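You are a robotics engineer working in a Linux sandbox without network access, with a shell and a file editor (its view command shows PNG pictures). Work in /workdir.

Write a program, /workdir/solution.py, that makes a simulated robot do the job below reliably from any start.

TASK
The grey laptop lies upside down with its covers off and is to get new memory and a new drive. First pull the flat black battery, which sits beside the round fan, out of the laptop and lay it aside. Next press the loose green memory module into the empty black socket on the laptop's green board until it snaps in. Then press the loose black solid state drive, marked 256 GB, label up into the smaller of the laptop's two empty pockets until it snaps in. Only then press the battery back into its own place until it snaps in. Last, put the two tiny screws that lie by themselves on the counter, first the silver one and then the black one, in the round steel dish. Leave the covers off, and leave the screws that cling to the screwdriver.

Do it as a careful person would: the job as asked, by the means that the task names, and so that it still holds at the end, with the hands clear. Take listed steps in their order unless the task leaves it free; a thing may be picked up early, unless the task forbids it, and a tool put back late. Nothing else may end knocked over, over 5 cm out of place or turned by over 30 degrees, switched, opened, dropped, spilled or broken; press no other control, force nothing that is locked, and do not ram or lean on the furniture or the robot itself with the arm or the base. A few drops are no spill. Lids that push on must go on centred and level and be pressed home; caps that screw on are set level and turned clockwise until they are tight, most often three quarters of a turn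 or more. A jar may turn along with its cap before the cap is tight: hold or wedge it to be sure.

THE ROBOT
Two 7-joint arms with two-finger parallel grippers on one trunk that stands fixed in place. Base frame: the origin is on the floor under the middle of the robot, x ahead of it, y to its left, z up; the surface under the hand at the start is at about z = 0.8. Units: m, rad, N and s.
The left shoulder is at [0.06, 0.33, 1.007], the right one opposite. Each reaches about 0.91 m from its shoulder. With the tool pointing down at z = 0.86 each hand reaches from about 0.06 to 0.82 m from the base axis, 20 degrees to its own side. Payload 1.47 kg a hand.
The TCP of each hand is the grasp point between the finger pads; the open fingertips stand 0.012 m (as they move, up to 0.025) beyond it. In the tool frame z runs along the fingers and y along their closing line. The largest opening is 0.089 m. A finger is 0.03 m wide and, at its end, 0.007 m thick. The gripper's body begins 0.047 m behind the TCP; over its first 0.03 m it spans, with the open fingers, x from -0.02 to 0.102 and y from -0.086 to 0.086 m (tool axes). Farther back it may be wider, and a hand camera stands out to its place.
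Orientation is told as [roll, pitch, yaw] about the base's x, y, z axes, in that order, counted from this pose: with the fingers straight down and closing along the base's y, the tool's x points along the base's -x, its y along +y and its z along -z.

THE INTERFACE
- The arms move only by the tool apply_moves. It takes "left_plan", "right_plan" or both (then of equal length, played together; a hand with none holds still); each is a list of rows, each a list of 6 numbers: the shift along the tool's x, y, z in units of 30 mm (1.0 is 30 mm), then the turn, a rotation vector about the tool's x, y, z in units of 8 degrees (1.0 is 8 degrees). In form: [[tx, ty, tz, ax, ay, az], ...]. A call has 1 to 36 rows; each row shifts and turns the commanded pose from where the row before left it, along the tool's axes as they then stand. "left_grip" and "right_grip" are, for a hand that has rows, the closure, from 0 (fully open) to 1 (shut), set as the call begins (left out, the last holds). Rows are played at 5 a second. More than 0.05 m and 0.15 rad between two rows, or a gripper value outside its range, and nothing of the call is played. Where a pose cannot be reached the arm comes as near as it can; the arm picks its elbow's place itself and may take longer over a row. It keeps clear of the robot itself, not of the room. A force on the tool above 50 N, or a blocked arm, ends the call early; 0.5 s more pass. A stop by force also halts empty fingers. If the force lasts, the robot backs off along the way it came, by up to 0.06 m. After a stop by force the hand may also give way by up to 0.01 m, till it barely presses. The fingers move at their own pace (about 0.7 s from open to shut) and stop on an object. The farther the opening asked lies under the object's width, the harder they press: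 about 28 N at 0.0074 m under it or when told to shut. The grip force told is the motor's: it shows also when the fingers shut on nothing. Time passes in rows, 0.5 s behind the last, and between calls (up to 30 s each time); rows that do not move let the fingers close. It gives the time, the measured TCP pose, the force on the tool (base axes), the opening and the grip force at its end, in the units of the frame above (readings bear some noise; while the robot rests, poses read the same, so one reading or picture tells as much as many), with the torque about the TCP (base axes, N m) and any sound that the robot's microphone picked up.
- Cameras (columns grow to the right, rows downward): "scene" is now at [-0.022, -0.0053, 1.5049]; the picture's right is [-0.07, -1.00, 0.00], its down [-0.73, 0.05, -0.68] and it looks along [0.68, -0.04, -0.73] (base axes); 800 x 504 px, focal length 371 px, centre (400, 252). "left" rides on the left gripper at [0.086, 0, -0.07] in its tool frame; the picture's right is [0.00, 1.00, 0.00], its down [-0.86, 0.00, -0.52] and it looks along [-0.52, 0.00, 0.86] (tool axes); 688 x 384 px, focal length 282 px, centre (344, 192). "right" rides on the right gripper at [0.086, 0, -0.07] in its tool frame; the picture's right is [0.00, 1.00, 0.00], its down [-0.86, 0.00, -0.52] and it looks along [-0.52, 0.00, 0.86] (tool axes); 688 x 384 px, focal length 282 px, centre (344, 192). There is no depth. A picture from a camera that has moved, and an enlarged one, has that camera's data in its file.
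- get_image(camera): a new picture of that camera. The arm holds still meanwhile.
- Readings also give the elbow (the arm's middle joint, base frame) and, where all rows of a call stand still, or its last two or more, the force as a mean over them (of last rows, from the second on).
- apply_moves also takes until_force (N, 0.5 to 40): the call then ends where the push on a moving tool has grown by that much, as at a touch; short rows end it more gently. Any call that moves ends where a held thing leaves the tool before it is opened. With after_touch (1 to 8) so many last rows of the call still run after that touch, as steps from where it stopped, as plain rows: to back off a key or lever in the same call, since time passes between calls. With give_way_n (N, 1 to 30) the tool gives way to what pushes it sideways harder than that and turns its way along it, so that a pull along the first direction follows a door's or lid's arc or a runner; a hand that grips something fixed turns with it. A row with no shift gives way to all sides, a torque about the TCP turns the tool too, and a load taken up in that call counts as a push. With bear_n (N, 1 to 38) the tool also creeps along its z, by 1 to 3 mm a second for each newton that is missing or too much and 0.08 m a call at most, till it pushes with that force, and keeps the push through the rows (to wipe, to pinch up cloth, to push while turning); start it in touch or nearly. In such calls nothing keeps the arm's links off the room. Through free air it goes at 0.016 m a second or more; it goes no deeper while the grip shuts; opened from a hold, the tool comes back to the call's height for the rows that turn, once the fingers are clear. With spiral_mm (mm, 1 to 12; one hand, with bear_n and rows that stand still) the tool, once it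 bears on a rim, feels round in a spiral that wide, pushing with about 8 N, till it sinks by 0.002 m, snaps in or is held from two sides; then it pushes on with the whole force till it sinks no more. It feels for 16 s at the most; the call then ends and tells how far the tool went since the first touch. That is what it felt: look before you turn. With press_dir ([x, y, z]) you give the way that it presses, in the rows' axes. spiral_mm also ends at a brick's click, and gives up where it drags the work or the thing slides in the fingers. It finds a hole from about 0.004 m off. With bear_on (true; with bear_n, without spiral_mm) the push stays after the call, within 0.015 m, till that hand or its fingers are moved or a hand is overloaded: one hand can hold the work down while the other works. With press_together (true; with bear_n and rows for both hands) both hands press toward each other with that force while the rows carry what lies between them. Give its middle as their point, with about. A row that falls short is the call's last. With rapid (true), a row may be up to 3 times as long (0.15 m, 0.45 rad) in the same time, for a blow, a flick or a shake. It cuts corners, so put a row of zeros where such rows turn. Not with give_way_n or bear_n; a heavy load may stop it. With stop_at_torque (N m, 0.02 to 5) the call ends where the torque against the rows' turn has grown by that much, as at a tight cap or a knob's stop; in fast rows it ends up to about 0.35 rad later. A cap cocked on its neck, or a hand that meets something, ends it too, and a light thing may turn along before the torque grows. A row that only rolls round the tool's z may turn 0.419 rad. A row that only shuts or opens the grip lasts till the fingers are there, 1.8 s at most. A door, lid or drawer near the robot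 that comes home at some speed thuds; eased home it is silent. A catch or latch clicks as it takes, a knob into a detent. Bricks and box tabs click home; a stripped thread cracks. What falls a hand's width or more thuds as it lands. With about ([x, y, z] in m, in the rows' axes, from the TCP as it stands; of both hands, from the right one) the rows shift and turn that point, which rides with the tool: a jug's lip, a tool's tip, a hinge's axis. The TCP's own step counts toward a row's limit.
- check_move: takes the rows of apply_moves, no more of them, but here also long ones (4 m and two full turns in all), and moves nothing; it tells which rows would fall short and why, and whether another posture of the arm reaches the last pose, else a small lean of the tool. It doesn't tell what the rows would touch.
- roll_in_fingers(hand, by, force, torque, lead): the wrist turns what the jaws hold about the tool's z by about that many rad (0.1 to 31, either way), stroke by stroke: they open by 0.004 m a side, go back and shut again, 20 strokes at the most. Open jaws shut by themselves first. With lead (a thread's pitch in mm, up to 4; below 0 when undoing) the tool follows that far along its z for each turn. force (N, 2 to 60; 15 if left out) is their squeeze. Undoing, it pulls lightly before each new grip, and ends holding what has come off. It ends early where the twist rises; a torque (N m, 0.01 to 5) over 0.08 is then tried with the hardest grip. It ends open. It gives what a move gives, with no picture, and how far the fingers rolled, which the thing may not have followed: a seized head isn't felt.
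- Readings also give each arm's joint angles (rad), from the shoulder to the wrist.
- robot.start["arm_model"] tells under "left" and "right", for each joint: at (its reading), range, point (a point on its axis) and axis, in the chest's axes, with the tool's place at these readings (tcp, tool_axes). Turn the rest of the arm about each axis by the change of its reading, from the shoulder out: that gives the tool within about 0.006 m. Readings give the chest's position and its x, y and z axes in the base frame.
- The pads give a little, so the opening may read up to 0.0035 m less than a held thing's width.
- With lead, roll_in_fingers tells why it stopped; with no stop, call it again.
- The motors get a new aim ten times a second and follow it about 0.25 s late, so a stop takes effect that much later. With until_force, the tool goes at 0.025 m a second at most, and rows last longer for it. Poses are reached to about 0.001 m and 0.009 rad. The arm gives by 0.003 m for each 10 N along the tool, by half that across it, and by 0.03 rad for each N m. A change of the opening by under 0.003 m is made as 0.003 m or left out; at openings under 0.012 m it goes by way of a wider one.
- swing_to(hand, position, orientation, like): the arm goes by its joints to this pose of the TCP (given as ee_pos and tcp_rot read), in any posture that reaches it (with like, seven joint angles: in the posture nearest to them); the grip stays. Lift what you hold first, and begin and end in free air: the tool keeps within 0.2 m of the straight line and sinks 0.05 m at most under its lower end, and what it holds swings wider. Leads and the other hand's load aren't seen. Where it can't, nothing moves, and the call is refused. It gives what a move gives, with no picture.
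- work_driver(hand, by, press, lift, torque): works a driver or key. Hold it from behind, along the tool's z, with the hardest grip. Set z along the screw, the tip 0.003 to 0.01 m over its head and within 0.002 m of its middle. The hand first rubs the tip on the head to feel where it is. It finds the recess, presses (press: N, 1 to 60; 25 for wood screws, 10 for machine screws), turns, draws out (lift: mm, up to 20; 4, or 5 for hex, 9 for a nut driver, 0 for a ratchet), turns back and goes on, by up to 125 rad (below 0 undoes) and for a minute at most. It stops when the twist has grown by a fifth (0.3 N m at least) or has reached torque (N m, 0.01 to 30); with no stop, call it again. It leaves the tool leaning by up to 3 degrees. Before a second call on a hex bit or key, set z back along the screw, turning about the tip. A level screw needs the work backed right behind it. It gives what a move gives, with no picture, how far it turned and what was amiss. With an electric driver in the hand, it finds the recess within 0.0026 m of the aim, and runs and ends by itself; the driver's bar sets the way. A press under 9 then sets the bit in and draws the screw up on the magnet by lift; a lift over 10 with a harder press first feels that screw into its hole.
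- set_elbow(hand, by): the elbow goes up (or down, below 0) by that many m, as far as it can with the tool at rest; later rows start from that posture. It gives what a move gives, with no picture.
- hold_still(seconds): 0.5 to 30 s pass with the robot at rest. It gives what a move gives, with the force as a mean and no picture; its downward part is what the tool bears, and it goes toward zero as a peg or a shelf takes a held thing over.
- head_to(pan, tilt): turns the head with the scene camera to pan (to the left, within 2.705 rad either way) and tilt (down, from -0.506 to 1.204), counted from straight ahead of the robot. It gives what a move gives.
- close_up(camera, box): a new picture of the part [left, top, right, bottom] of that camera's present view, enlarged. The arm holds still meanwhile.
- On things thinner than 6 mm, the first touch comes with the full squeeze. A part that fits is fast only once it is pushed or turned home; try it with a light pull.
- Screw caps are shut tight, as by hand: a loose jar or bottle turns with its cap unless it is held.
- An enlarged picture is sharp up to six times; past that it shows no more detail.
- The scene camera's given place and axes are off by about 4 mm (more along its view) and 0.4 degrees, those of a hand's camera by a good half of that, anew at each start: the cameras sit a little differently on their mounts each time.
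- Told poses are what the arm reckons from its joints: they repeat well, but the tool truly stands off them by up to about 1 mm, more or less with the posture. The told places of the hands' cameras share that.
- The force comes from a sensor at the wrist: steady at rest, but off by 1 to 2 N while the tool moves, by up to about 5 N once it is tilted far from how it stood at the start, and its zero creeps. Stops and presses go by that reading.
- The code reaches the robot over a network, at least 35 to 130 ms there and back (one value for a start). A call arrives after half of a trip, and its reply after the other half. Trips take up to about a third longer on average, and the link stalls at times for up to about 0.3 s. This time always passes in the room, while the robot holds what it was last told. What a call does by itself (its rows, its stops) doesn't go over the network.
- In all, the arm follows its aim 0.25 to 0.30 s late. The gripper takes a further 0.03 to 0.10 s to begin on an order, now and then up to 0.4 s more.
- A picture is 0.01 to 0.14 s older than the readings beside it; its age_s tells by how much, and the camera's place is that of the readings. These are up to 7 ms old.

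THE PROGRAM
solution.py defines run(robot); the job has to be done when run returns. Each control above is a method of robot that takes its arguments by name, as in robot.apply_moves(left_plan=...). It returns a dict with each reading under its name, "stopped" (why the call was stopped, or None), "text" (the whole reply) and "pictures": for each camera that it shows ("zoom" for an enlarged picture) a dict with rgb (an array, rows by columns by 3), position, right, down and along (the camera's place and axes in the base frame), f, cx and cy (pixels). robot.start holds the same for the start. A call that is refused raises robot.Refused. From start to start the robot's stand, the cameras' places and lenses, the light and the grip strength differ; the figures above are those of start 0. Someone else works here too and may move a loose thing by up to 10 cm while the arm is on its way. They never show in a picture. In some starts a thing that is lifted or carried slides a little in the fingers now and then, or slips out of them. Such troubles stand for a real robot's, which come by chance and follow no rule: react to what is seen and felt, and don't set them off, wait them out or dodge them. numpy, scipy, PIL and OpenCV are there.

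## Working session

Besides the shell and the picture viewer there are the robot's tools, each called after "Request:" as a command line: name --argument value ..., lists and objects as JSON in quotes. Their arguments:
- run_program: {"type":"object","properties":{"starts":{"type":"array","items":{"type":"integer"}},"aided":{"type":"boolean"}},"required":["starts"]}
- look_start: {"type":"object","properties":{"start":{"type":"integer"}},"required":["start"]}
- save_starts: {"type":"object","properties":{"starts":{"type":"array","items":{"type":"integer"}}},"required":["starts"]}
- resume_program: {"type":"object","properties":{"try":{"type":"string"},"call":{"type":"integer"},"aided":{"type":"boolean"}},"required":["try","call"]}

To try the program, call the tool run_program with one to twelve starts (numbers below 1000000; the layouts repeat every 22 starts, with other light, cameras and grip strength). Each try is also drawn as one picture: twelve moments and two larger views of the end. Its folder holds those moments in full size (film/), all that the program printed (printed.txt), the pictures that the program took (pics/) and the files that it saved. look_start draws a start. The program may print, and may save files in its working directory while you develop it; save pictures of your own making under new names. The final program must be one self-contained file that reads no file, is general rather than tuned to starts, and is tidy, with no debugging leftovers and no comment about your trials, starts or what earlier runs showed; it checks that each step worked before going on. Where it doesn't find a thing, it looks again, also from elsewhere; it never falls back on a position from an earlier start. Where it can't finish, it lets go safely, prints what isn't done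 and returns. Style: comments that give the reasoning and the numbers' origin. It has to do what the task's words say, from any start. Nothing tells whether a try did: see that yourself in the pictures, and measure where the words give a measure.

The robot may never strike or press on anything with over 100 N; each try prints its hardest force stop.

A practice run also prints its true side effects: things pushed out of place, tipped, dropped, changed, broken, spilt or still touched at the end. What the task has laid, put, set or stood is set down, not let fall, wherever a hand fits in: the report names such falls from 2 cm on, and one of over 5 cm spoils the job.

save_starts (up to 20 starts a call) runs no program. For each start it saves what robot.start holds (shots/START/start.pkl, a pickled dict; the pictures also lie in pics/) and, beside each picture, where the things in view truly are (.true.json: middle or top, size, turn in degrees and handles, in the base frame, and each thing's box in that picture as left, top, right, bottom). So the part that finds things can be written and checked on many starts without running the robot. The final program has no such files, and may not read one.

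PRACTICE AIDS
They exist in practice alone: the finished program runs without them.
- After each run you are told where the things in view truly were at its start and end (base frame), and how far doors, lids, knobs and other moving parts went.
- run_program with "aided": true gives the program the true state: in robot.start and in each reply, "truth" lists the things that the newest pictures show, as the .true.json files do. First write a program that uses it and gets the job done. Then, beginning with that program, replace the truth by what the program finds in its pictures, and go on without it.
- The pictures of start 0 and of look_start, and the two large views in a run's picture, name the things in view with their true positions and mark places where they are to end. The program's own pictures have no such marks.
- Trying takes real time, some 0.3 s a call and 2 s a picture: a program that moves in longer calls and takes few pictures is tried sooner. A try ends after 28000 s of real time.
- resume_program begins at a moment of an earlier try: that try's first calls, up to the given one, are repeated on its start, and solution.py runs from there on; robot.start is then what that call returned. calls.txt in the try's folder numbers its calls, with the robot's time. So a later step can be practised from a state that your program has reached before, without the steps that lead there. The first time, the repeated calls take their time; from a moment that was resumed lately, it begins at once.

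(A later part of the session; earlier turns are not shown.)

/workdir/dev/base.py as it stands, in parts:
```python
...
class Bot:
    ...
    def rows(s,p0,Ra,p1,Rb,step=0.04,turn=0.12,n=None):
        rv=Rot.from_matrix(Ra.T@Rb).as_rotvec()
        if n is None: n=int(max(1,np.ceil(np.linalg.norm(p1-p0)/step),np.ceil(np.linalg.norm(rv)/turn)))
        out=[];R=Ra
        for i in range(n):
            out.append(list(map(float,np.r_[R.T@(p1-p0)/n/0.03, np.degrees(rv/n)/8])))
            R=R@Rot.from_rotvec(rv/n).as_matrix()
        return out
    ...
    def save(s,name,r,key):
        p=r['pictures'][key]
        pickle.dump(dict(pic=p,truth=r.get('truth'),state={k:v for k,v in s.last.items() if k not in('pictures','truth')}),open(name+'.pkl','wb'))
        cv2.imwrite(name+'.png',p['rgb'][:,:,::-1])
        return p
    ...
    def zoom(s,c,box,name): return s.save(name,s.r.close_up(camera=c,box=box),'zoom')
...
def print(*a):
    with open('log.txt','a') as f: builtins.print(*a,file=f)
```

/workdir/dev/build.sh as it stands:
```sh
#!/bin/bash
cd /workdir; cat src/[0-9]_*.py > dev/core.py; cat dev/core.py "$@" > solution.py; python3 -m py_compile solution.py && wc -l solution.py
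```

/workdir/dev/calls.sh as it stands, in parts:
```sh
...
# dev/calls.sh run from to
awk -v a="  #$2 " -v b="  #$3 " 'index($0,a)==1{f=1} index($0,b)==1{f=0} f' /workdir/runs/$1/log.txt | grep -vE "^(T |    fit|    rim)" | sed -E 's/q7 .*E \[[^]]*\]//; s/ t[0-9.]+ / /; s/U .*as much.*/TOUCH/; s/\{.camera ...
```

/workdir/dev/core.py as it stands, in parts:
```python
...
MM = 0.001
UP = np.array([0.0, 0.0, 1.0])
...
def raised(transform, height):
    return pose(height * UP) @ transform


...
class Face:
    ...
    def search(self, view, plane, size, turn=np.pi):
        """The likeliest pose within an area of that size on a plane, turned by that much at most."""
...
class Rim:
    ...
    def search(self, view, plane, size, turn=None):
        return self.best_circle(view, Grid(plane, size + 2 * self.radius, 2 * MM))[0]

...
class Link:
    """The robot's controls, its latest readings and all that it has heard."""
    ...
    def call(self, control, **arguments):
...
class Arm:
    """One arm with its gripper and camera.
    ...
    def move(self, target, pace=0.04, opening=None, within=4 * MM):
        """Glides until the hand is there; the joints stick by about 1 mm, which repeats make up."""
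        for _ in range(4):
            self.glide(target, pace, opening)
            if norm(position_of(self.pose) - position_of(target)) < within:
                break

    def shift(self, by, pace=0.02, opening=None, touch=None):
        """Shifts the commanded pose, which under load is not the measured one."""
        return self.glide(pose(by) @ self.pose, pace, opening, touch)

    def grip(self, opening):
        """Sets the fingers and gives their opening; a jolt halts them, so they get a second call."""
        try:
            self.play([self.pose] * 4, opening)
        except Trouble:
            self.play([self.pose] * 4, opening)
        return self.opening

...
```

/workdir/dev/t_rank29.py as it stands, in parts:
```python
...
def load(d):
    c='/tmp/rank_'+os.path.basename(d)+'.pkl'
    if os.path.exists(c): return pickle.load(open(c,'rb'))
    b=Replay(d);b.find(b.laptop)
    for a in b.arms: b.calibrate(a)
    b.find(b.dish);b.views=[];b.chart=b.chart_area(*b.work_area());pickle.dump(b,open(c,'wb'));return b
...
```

View /workdir/pics/end029.png

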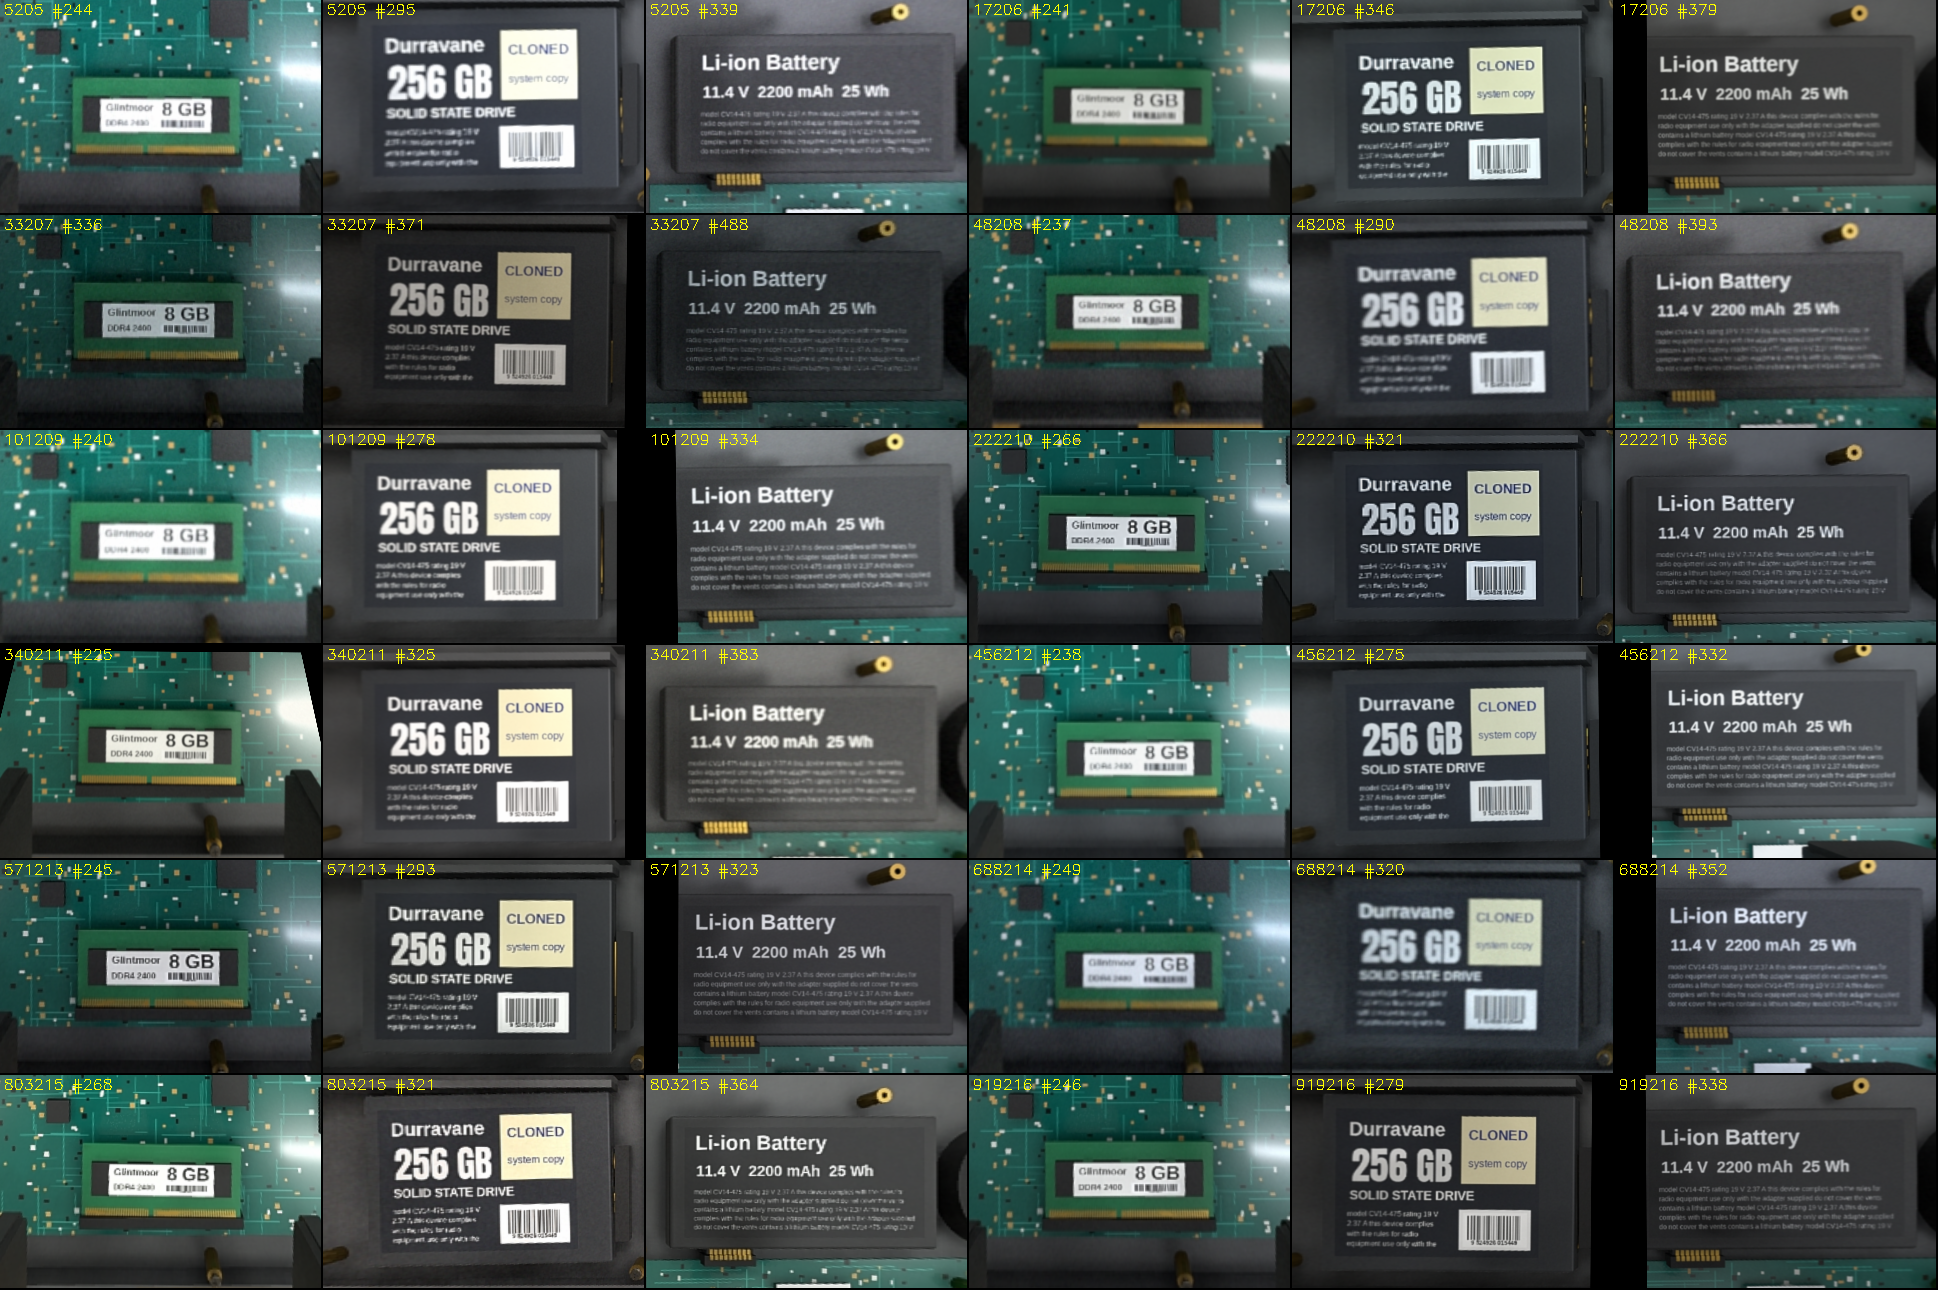

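View /workdir/pics/pinch029.png

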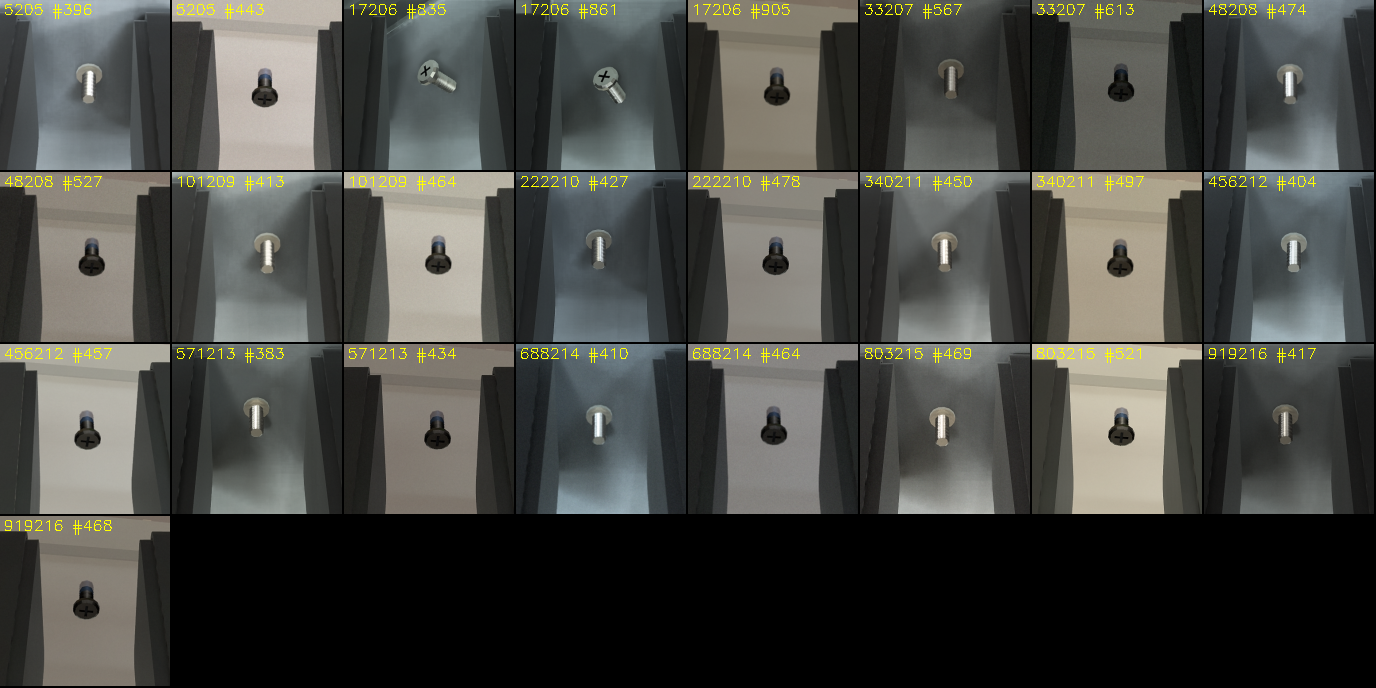

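```bash
cd /workdir && grep head_to runs/029_start340211/calls.txt; python - <<'EOF'
import json,glob,os
for f in sorted(glob.glob('runs/029_start340211/pics/*zoom.json')):
    n=int(os.path.basename(f)[:3])
    if 220<n<300: print(n,json.load(open(f))['position'],end='; ')
print()
from PIL import Image,ImageDraw
fs=sorted(glob.glob('runs/029_start919216/film/*.png'))[2:]
S=Image.new('RGB',(1400,5*270))
for k,f in enumerate(fs):
    im=Image.open(f).convert('RGB').crop((330,140,610,248)).resize((700,270),Image.LANCZOS);d=ImageDraw.Draw(im);d.text((4,4),os.path.basename(f),fill='yellow');d.line((345,200,345,270),fill='red');S.paste(im,(k%2*700,k//2*270))
S.save('pics/mat919216.png')
EOF
```

```text
3 12.7 s head_to
37 73.4 s head_to
166 233.9 s head_to
210 296.4 s head_to
214 305.2 s head_to
216 309.7 s head_to
225 [0.469, -0.0338, 0.9388]; 238 [0.4155, -0.0453, 1.0148]; 240 [0.3817, -0.0398, 1.0215]; 242 [0.4163, -0.0458, 1.0144]; 245 [-0.0269, 0.0002, 1.4975]; 248 [0.6032, -0.1768, 1.0141]; 250 [-0.038, -0.0393, 1.4976]; 252 [-0.038, 0.0394, 1.4976]; 254 [0.3458, -0.5308, 1.2001]; 257 [0.4756, -0.5352, 1.2007]; 259 [0.6113, -0.5324, 1.1997]; 261 [0.7442, -0.5318, 1.2011]; 263 [0.745, -0.3456, 1.1994]; 266 [0.612, -0.3466, 1.1999]; 268 [0.477, -0.3461, 1.2002]; 270 [0.3446, -0.3466, 1.1997]; 272 [0.345, -0.1598, 1.1994]; 275 [0.4757, -0.1598, 1.2002]; 277 [0.6115, -0.1597, 1.2004]; 279 [0.7441, -0.1612, 1.201]; 283 [0.6649, 0.0275, 1.1916]; 285 [0.6095, 0.0264, 1.201]; 287 [0.4773, 0.0266, 1.1997]; 289 [0.3442, 0.0267, 1.201]; 291 [0.345, 0.2135, 1.1994]; 294 [0.4763, 0.2113, 1.2007]; 296 [0.4899, 0.336, 1.0164]; 299 [0.4904, 0.2539, 0.9268]; 
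```

View /workdir/pics/mat919216.png

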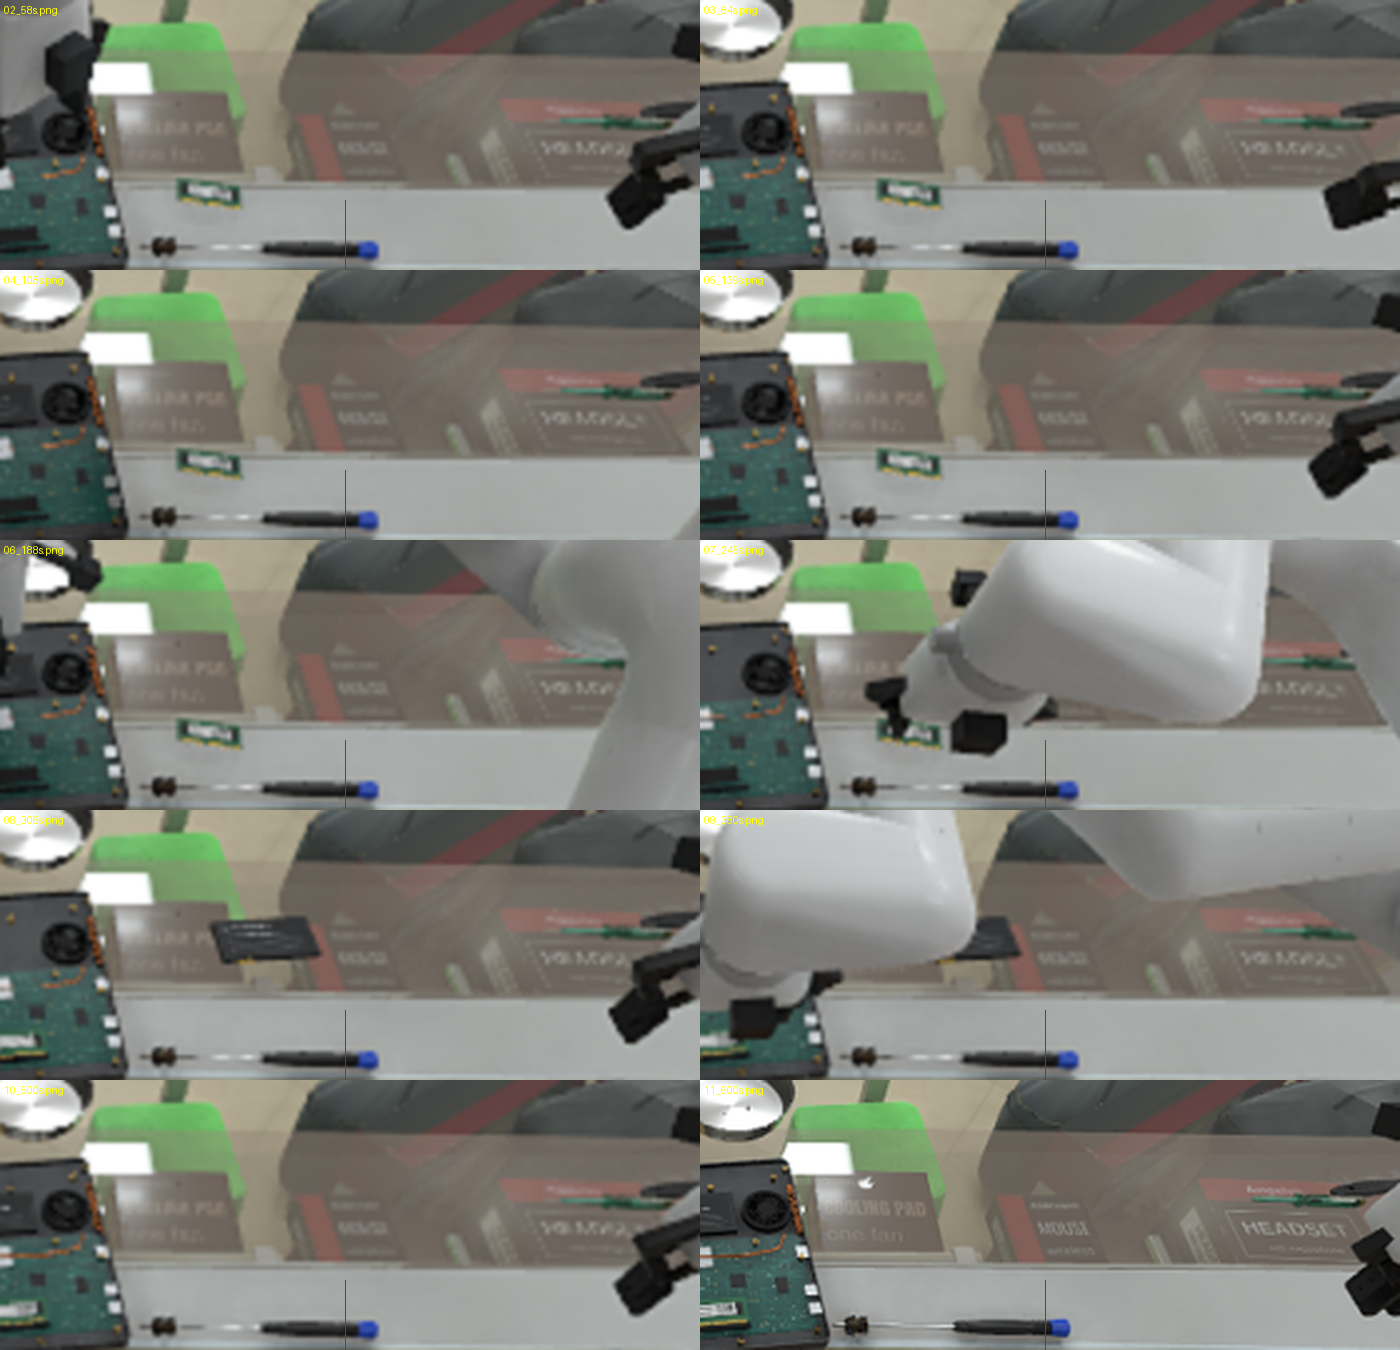

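```bash
cd /workdir && cp solution.py backup/solution_v6.py && tail -62 runs/029_start919216/calls.txt | tr '\n' ';'; ls dev/tails; python - <<'EOF'
import json,glob,os
from PIL import Image,ImageDraw
fs=[f for f in sorted(glob.glob('runs/029_start919216/pics/*zoom.png')) if int(os.path.basename(f)[:3])>=468]
print(fs)
S=Image.new('RGB',(1376,768))
for k,f in enumerate(fs[:4]): S.paste(Image.open(f).convert('RGB').resize((688,384)),(k%2*688,k//2*384))
S.save('pics/mat919216b.png')
EOF
```

```text
390 520.2 s apply_moves;391 525.5 s apply_moves;392 527.0 s apply_moves;393 528.4 s apply_moves;394 529.2 s apply_moves;395 533.4 s apply_moves;396 534.3 s apply_moves;397 537.9 s apply_moves;398 538.0 s close_up;399 539.5 s apply_moves;400 539.6 s close_up;401 541.6 s apply_moves;402 541.6 s close_up;403 543.3 s apply_moves;404 543.4 s close_up;405 544.6 s apply_moves;406 544.7 s close_up;407 547.5 s apply_moves;408 549.1 s apply_moves;409 549.2 s close_up;410 550.0 s apply_moves;411 551.7 s apply_moves;412 552.5 s apply_moves;413 552.6 s close_up;414 553.4 s apply_moves;415 555.0 s apply_moves;416 555.1 s close_up;417 556.4 s apply_moves;418 556.5 s close_up;419 557.9 s apply_moves;420 558.7 s apply_moves;421 560.0 s apply_moves;422 564.3 s apply_moves;423 564.4 s close_up;424 565.6 s apply_moves;425 566.5 s apply_moves;426 567.3 s apply_moves;427 568.9 s apply_moves;428 570.7 s apply_moves;429 572.3 s apply_moves;430 573.1 s apply_moves;431 575.0 s apply_moves;432 575.1 s close_up;433 576.3 s apply_moves;434 577.2 s apply_moves;435 578.0 s apply_moves;436 578.8 s apply_moves;437 583.9 s apply_moves;438 585.3 s apply_moves;439 586.7 s apply_moves;440 587.5 s apply_moves;441 589.1 s apply_moves;442 589.2 s close_up;443 590.7 s apply_moves;444 590.8 s close_up;445 592.6 s apply_moves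;446 592.7 s close_up;447 594.1 s apply_moves;448 594.2 s close_up;449 595.2 s apply_moves;450 595.3 s close_up;451 599.8 s apply_moves;inject.py
pinch1.py
pinch2.py
pinch3.py
pinch4.py
pinch5.py
resume_common.py
spike.py
['runs/029_start919216/pics/468_zoom.png', 'runs/029_start919216/pics/477_zoom.png', 'runs/029_start919216/pics/488_zoom.png', 'runs/029_start919216/pics/490_zoom.png', 'runs/029_start919216/pics/492_zoom.png', 'runs/029_start919216/pics/494_zoom.png', 'runs/029_start919216/pics/496_zoom.png']
```

View /workdir/pics/mat919216b.png

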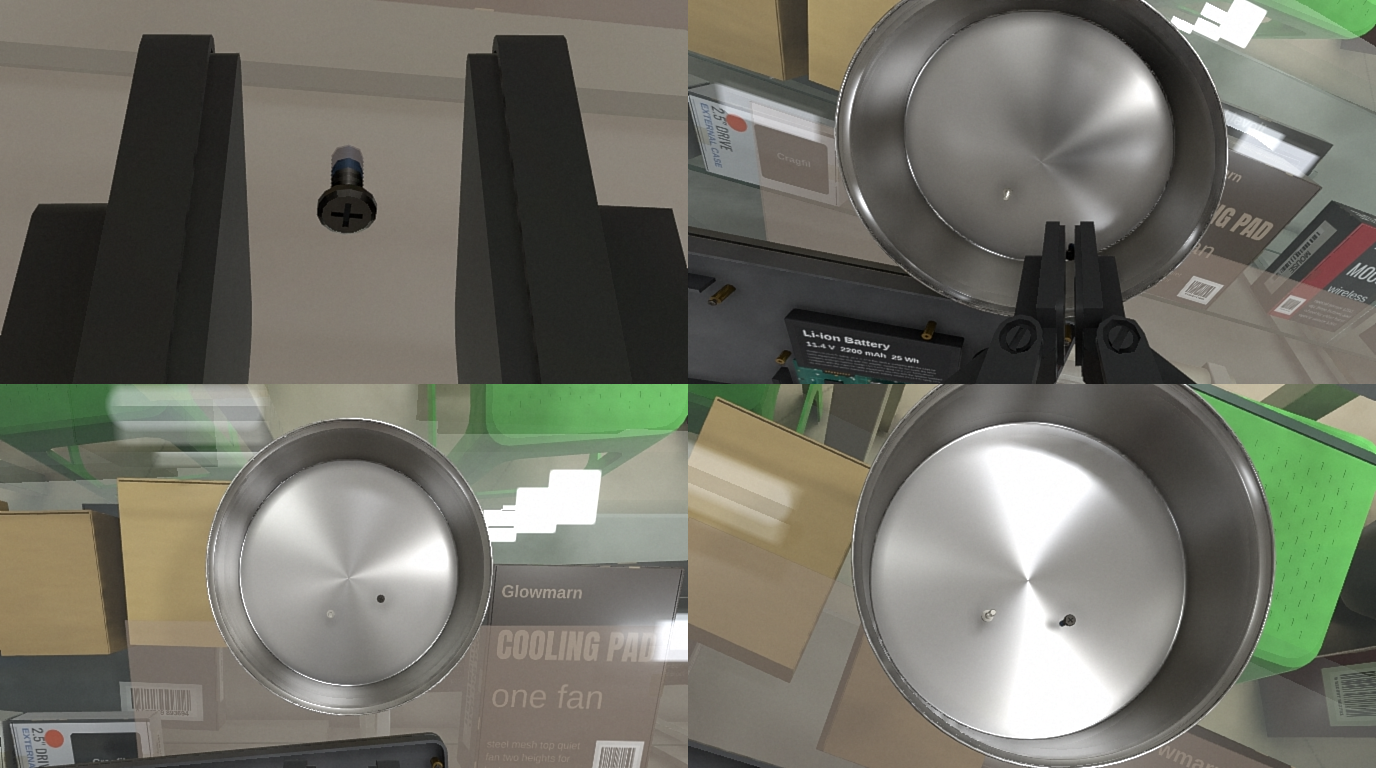

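```bash
cd /workdir && cat > dev/tails/matlift.py <<'EOF'

def run(robot):
    from PIL import Image
    np.set_printoptions(precision=1,suppress=True)
    link=Link(robot)
    arm=Arm.__new__(Arm);arm.link,arm.name,arm.side=link,'right',-1;arm.shoulder=np.array([0.06,-0.33,1.007])
    def say(t): print(t,'tips',arm.tips*1000,'w %.1f'%(arm.opening*1000),'F',arm.force)
    def pic(n):
        Image.fromarray(np.uint8(robot.get_image(camera='right')['pictures']['right']['rgb'])).save(f'm{n}.png')
    say('start');hand=arm.pose;pic(0)
    arm.grip(0);say('grip');pic(1)
    arm.move(raised(hand,0.044),pace=0.008);say('lift');pic(2)
    arm.shift(np.array([0.02,0.02,0]));say('go');pic(3)
    arm.shift(np.array([0.02,0.02,0]));say('go');pic(4)
    arm.shift(np.array([0.02,0.02,0.009]));say('go');pic(5)
EOF
dev/build.sh dev/tails/matlift.py
```

```text
1366 solution.py
```

Request:
resume_program --try "029_start919216" --call 426

```text
start 919216: the program ran to its end; ended at 575 s after 11 calls; force stops 1, the hardest at 50 N; side effects: screw loose is still touched; picture: runs/030_start919216/film.png
truly, at the start (base frame, m): laptop middle [0.454, 0.027, 0.816], turned -85.0 degrees; steel parts dish middle [0.69, -0.07, 0.822], turned -90.0 degrees; eight gigabyte memory module middle [0.442, -0.252, 0.804], turned -99.0 degrees; cooling fan middle [0.513, -0.102, 0.818], turned to -0.0 degrees (shut 0.0, open 360.0); cross-head screwdriver middle [0.371, -0.277, 0.81], turned -91.0 degrees; laptop battery middle [0.505, -0.011, 0.818], turned -85.0 degrees; laptop lid middle [0.453, 0.027, 0.805], turned to -0.0 degrees (shut 0.0, open 135.0); swivel cap middle [0.369, -0.397, 0.81], turned to 0.0 degrees (shut 0.0, open 360.0); solid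 state drive middle [0.49, 0.34, 0.803], turned -90.0 degrees
truly, at the end (base frame, m): laptop middle [0.455, 0.027, 0.816], turned -84.0 degrees; laptop screw middle [0.67, -0.059, 0.819], turned -3.0 degrees; steel parts dish middle [0.69, -0.07, 0.822], turned -90.0 degrees; laptop screw middle [0.63, -0.181, 0.856], turned -90.0 degrees; rear right corner screw middle [0.577, -0.126, 0.822], turned -17.0 degrees; cooling fan middle [0.515, -0.102, 0.818], turned to 0.0 degrees (shut 0.0, open 360.0); laptop battery middle [0.507, -0.011, 0.818], turned -84.0 degrees; cooling pad box middle [0.6, -0.27, 0.645], turned -91.0 degrees; adapter box middle [0.65, -0.08, 0.64], turned -87.0 degrees; laptop lid middle [0.454, 0.027, 0.805], turned to -0.0 degrees (shut 0.0, open 135.0); eight gigabyte memory module middle [0.383, -0.041, 0.819], turned -84.0 degrees; cross-head screwdriver middle [0.371, -0.277, 0.81], turned -91.0 degrees; adapter box middle [0.698, 0.055, 0.655], turned -92.0 degrees; anti-slip mat middle [0.507, -0.489, 0.801], its own corners [[0.367, 0.073, 0.801], [0.349, -1.047, 0.801], [0.647, -1.051, 0.801], [0.665, 0.068, 0.801]], 100% lying open; swivel cap middle [0.369, -0.397, 0.81], turned to 0.0 degrees (shut 0.0, open 360.0); optical drive middle [1.006, -0.25, 0.805], turned -90.0 degrees
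truly, parts that move: cooling fan turns from 0 (shut) to 360 (open) degrees: -0 at the start, -0 to -0 on the way, 0 at the end; laptop lid turns from 0 (shut) to 135 (open) degrees: -0 at the start, -0 to -0 on the way, -0 at the end; swivel cap turns from 0 (shut) to 360 (open) degrees: 0 at the start, 0 to 0 on the way, 0 at the end; disc tray slides from 0 (shut) to 115 (open) mm: 0 at the start, 0 to 0 on the way, 0 at the end; middle right sliding door slides from 0 (shut) to 500 (open) mm: 0 at the start, 0 to 0 on the way, 0 at the end; middle left sliding door slides from 0 (shut) to 500 (open) mm: 0 at the start, 0 to 0 on the way, 0 at the end
start tips [ 570.3 -240.6  802.3] w 16.6 F [-0.1 -0.6  0.8]
grip tips [ 570.3 -240.4  802.8] w 4.4 F [ 0.1 -0.2  0.6]
lift tips [ 569.8 -241.1  846. ] w 4.4 F [-0.3  0.1  0.2]
go tips [ 590.8 -221.2  846.2] w 4.4 F [-0.1  0.   0.6]
go tips [ 609.9 -200.9  846.3] w 4.4 F [ 0.1 -0.3  0.1]
go tips [ 630.  -181.7  855.1] w 4.4 F [ 0.1 -0.1  0.2]
```

```bash
cd /workdir && cat > dev/tails/matlift2.py <<'EOF'

def run(robot):
    from PIL import Image
    r=robot.start;print(r['right_ee_pos'],r['right_grip_width'],r['right_wrist_force'])
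    Image.fromarray(np.uint8(robot.get_image(camera='right')['pictures']['right']['rgb'])).save('m.png')
EOF
dev/build.sh dev/tails/matlift2.py; for d in runs/027_*; do awk '/> pinch/{n++} n==2' $d/log.txt | awk '/> set_in_dish/{exit} 1' | grep '^  #' | tail -3 | sed -E 's/ q7.*//; s/ t[0-9.]+ / /; s/\] \[[^]]*\] F/] F/' | tr -s ' ' | tr '\n' '|'; echo; done
```

```text
1356 solution.py
 #384 r n1 [ 619.7 -290.3 827.6] F [0.1, 0.2, -0.1] w 17.1| #385 r n3 [ 619.7 -290.4 827.5] F [0.0, -0.1, -0.4] w 4.6| #386 r n6 [ 620.7 -289.2 871.6] F [-0.1, -0.3, -0.1] w 4.6|
 #435 r n1 [ 570.5 -240.1 827.7] F [0.1, 0.3, 0.6] w 17.1| #436 r n3 [ 570.5 -240.3 827.7] F [0.1, -0.1, 0.4] w 4.6| #437 r n6 [ 569.9 -239.5 871. ] F [-0.3, 0.1, 0.0] w 4.6|
 #395 r n1 [ 619.1 -241. 827.5] F [-0.4, -0.2, 2.1] w 17.2| #396 r n3 [ 619. -240.9 827.4] F [-0.3, -0.3, 0.4] w 4.4| #397 r n6 [ 619.7 -239.4 870.9] F [-0.4, -0.5, 0.4] w 4.4|
 #510 r n1 [ 618.3 -289.8 827.2] F [-0.7, 0.1, 1.6] w 17.7| #511 r n3 [ 618.3 -289.8 827.4] F [-0.4, 1.0, 0.0] w 4.3| #512 r n6 [ 617.9 -289.4 870.4] F [-0.5, 0.8, -0.2] w 4.3|
 #398 r n1 [ 569.3 -240.7 827.7] F [-0.4, 0.5, 0.7] w 17.1| #399 r n3 [ 569.3 -241. 827.8] F [-0.4, 0.1, 0.3] w 4.3| #400 r n6 [ 569.7 -239.5 871.2] F [-0.3, -0.2, 0.3] w 4.3|
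 #402 r n1 [ 620.6 -239.3 827.8] F [0.1, -0.5, 0.1] w 17.6| #403 r n3 [ 620.6 -239.3 827.8] F [0.2, -0.5, 0.1] w 4.4| #404 r n6 [ 619.9 -240.9 871.6] F [0.0, -0.4, -0.1] w 4.4|
 #457 r n1 [ 618.6 -289.6 827.6] F [-0.5, 0.0, 0.0] w 16.8| #458 r n3 [ 618.8 -289.7 827.4] F [0.0, -0.3, -0.3] w 4.3| #459 r n6 [ 619.5 -289.1 871.4] F [-0.5, -0.3, -0.2] w 4.3|
 #423 r n1 [ 570. -240.3 827.7] F [0.4, 0.0, 0.2] w 16.7| #424 r n3 [ 570.2 -240.2 827.7] F [0.2, -0.3, -0.1] w 4.4| #425 r n6 [ 569.8 -239.1 871.8] F [0.1, -0.3, -0.3] w 4.4|
 #438 close_up {'camera': 'right', 'box': [282, 215, 403, 282]} | #439 r n3 [ 619.7 -240. 828.2] F [0.1, -0.2, -0.4] w 4.3| #440 r n6 [ 619.3 -241. 869.9] F [-0.4, -0.2, -0.5] w 4.3|
 #463 close_up {'camera': 'right', 'box': [283, 216, 401, 282]} | #464 r n3 [ 619.1 -289.4 827.8] F [0.2, 0.1, 0.2] w 4.3| #465 r n6 [ 620.1 -289.7 871.4] F [0.2, 0.1, -0.1] w 4.3|
 #510 r n1 [ 569.5 -240. 827.7] F [0.9, 0.2, 0.4] w 16.6| #511 r n3 [ 569.5 -239.4 827.5] F [0.9, -0.1, 0.0] w 4.5| #512 r n6 [ 569.8 -239.5 871.9] F [0.9, -0.3, -0.1] w 4.5|
 #399 r n1 [ 619.9 -240.5 827.9] F [-0.2, -0.2, 0.7] w 16.7| #400 r n3 [ 619.9 -240.5 827.9] F [-0.2, -0.1, -0.2] w 4.4| #401 r n6 [ 619. -238.7 871.2] F [0.0, 0.1, -0.2] w 4.4|
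```

Request:
resume_program --try "029_start919216" --call 428

```text
start 919216: the program ran to its end; ended at 571 s after 1 calls; force stops 0; side effects: screw loose is still touched; picture: runs/031_start919216/film.png
truly, at the start (base frame, m): laptop middle [0.454, 0.027, 0.816], turned -85.0 degrees; steel parts dish middle [0.69, -0.07, 0.822], turned -90.0 degrees; eight gigabyte memory module middle [0.442, -0.252, 0.804], turned -99.0 degrees; cooling fan middle [0.513, -0.102, 0.818], turned to -0.0 degrees (shut 0.0, open 360.0); cross-head screwdriver middle [0.371, -0.277, 0.81], turned -91.0 degrees; laptop battery middle [0.505, -0.011, 0.818], turned -85.0 degrees; laptop lid middle [0.453, 0.027, 0.805], turned to -0.0 degrees (shut 0.0, open 135.0); swivel cap middle [0.369, -0.397, 0.81], turned to 0.0 degrees (shut 0.0, open 360.0); solid state drive middle [0.49, 0.34, 0.803], turned -90.0 degrees
truly, at the end (base frame, m): laptop middle [0.455, 0.027, 0.816], turned -84.0 degrees; steel parts dish middle [0.689, -0.071, 0.822], turned -89.0 degrees; laptop screw middle [0.569, -0.241, 0.846], turned -91.0 degrees; rear right corner screw middle [0.577, -0.127, 0.822], turned -17.0 degrees; cooling fan middle [0.515, -0.102, 0.818], turned to 0.0 degrees (shut 0.0, open 360.0); cross-head screwdriver middle [0.373, -0.27, 0.81], turned -91.0 degrees; cooling pad box middle [0.6, -0.27, 0.645], turned -91.0 degrees; laptop battery middle [0.507, -0.011, 0.818], turned -85.0 degrees; swivel cap middle [0.372, -0.389, 0.81], turned to 0.0 degrees (shut 0.0, open 360.0); anti-slip mat middle [0.508, -0.483, 0.805], its own corners [[0.367, 0.073, 0.801], [0.352, -1.038, 0.801], [0.65, -1.042, 0.801], [0.664, 0.066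, 0.801]], 100% lying open; eject pin middle [0.398, 0.682, 0.8], turned -55.0 degrees; eight gigabyte memory module middle [0.383, -0.041, 0.819], turned -84.0 degrees; adapter box middle [0.65, -0.08, 0.64], turned -87.0 degrees; laptop lid middle [0.454, 0.027, 0.805], turned to -0.0 degrees (shut 0.0, open 135.0); mouse box middle [0.59, -0.51, 0.635], turned -89.0 degrees; adapter box middle [0.698, 0.055, 0.655], turned -92.0 degrees
truly, parts that move: cooling fan turns from 0 (shut) to 360 (open) degrees: -0 at the start, -0 to -0 on the way, 0 at the end; laptop lid turns from 0 (shut) to 135 (open) degrees: -0 at the start, -0 to -0 on the way, -0 at the end; swivel cap turns from 0 (shut) to 360 (open) degrees: 0 at the start, 0 to 0 on the way, 0 at the end
[0.569, -0.2398, 0.8703] 0.0044 [-0.4, 2.8, 1.8]
```

View /workdir/runs/031_start919216/m.png

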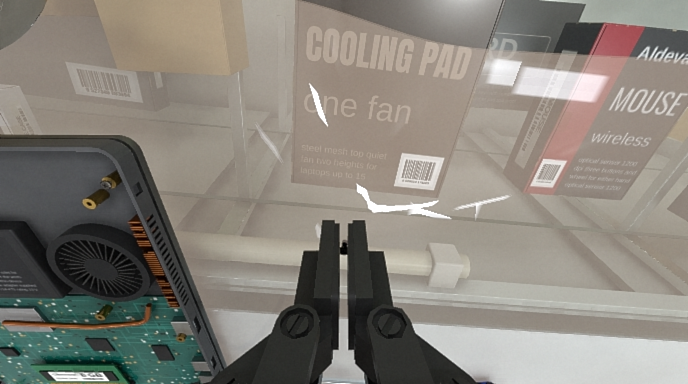

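```bash
cd /workdir && cat > dev/tails/matlift3.py <<'EOF'

def run(robot):
    np.set_printoptions(precision=1,suppress=True)
    link=Link(robot)
    arm=Arm.__new__(Arm);arm.link,arm.name,arm.side=link,'right',-1;arm.shoulder=np.array([0.06,-0.33,1.007])
    def say(t): print(t,'tips',arm.tips*1000,'w %.1f'%(arm.opening*1000),'F',arm.force,link.readings['right_torque'])
    say('start');hand=arm.pose
    for k in range(9):
        arm.shift(0.005*UP);say('up')
    for k in range(3):
        link.call('hold_still',seconds=1);say('wait')
    arm.move(hand,pace=0.004,within=0.5*MM);say('down')
    arm.grip(arm.opening+8*MM);say('open')
    arm.shift(0.03*UP,pace=0.008);say('clear')
    from PIL import Image
    Image.fromarray(np.uint8(robot.get_image(camera='right')['pictures']['right']['rgb'])).save('m.png')
EOF
dev/build.sh dev/tails/matlift3.py
python - <<'EOF'
# force after the lift minus force while hovering, over all logged pinches
import glob,re,numpy as np
out=[]
for d in sorted(glob.glob('/workdir/runs/02[3-7]_*')):
    try: L=open(d+'/log.txt').read().split('\n')
    except: continue
    for i,l in enumerate(L):
        if l.startswith('> pinch'):
            j=i+1;rows=[]
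            while j<len(L) and not L[j].startswith(('>','!')):
                m=re.search(r'F \[([^]]*)\]',L[j])
                if m: rows.append((np.array(eval(m[1])),' U ' in L[j]))
                j+=1
            if j<len(L) and L[j].startswith('> set_in_dish'):
                k=[n for n,r in enumerate(rows) if r[1]][0]
                out.append((round(float(np.linalg.norm(rows[-1][0]-rows[k-1][0])),2),d[-3:]))
print(len(out),sorted(out)[-8:],np.median([o[0] for o in out]))
EOF
```

```text
1367 solution.py
71 [(0.62, '148'), (0.66, '187'), (0.75, '162'), (0.78, '192'), (0.79, '160'), (0.81, '155'), (0.81, '164'), (0.91, '167')] 0.33
```

Request:
resume_program --try "029_start919216" --call 427

```text
start 919216: the program ran to its end; ended at 589 s after 19 calls; force stops 0; side effects: none; picture: runs/032_start919216/film.png
truly, at the start (base frame, m): laptop middle [0.454, 0.027, 0.816], turned -85.0 degrees; steel parts dish middle [0.69, -0.07, 0.822], turned -90.0 degrees; eight gigabyte memory module middle [0.442, -0.252, 0.804], turned -99.0 degrees; cooling fan middle [0.513, -0.102, 0.818], turned to -0.0 degrees (shut 0.0, open 360.0); cross-head screwdriver middle [0.371, -0.277, 0.81], turned -91.0 degrees; laptop battery middle [0.505, -0.011, 0.818], turned -85.0 degrees; laptop lid middle [0.453, 0.027, 0.805], turned to -0.0 degrees (shut 0.0, open 135.0); swivel cap middle [0.369, -0.397, 0.81], turned to 0.0 degrees (shut 0.0, open 360.0); solid state drive middle [0.49, 0.34, 0.803], turned -90.0 degrees
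truly, at the end (base frame, m): laptop middle [0.455, 0.027, 0.816], turned -84.0 degrees; steel parts dish middle [0.689, -0.071, 0.822], turned -89.0 degrees; laptop screw middle [0.57, -0.24, 0.806], turned -99.0 degrees; rear right corner screw middle [0.577, -0.127, 0.822], turned -17.0 degrees; cooling fan middle [0.515, -0.102, 0.818], turned to 0.0 degrees (shut 0.0, open 360.0); cross-head screwdriver middle [0.373, -0.27, 0.81], turned -91.0 degrees; cooling pad box middle [0.6, -0.27, 0.645], turned -91.0 degrees; laptop battery middle [0.507, -0.011, 0.818], turned -85.0 degrees; swivel cap middle [0.372, -0.389, 0.81], turned to 0.0 degrees (shut 0.0, open 360.0); anti-slip mat middle [0.509, -0.483, 0.801], its own corners [[0.367, 0.073, 0.801], [0.352, -1.038, 0.801], [0.65, -1.042, 0.801], [0.663, 0.066, 0.801]], 100% lying open; eject pin middle [0.398, 0.682, 0.8], turned -55.0 degrees; eight gigabyte memory module middle [0.383, -0.041, 0.819], turned -84.0 degrees; adapter box middle [0.65, -0.08, 0.64], turned -87.0 degrees; laptop lid middle [0.454, 0.027, 0.805], turned to -0.0 degrees (shut 0.0, open 135.0); mouse box middle [0.59, -0.51, 0.635], turned -89.0 degrees; adapter box middle [0.698, 0.055, 0.655], turned -92.0 degrees
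truly, parts that move: cooling fan turns from 0 (shut) to 360 (open) degrees: -0 at the start, -0 to -0 on the way, 0 at the end; laptop lid turns from 0 (shut) to 135 (open) degrees: -0 at the start, -0 to -0 on the way, -0 at the end; swivel cap turns from 0 (shut) to 360 (open) degrees: 0 at the start, 0 to 0 on the way, 0 at the end
start tips [ 570.8 -240.   804.6] w 4.4 F [-0.6 -0.6  3.4] [0.01, 0.02, 0.0]
up tips [ 570.9 -239.8  809.3] w 4.4 F [-1.1 -0.5  3.3] [-0.01, -0.05, 0.0]
up tips [ 570.5 -239.8  814.4] w 4.4 F [-0.7 -0.3  3.3] [0.0, 0.0, 0.01]
up tips [ 570.7 -239.9  819.1] w 4.4 F [-0.7  0.9  3.3] [0.01, 0.02, 0.01]
up tips [ 570.3 -239.4  824.6] w 4.4 F [-0.2  1.5  3.4] [-0.02, 0.08, 0.0]
up tips [ 569.8 -239.1  828.7] w 4.4 F [-0.7  1.9  2.9] [0.07, 0.0, -0.01]
up tips [ 569.5 -239.3  832.7] w 4.4 F [-0.8  2.4  2.6] [0.04, -0.02, 0.0]
up tips [ 569.7 -240.   838.1] w 4.4 F [-0.9  2.6  2.1] [0.02, -0.05, 0.01]
up tips [ 570.1 -240.   843.1] w 4.4 F [-0.8  2.5  2.2] [0.08, 0.03, 0.0]
up tips [ 570.3 -242.1  847. ] w 4.4 F [0.  0.  0.4] [0.01, 0.0, 0.01]
wait tips [ 570.1 -240.9  847.1] w 4.4 F [0.  0.  0.5] [0.0, 0.01, 0.0]
wait tips [ 570.1 -240.9  847.1] w 4.4 F [-0.2  0.1  0.3] [-0.02, -0.03, 0.01]
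wait tips [ 570.1 -240.9  847.1] w 4.4 F [-0.1  0.   0.5] [0.0, 0.0, 0.01]
down tips [ 570.4 -240.5  804. ] w 4.4 F [-0.5 -0.4  0.7] [0.04, -0.05, 0.0]
open tips [ 570.5 -240.5  803.7] w 11.8 F [-0.5 -0.3  0.5] [0.04, -0.06, -0.01]
clear tips [ 569.5 -240.3  833.8] w 11.8 F [-0.2 -0.2  0.3] [0.01, -0.02, 0.0]
```

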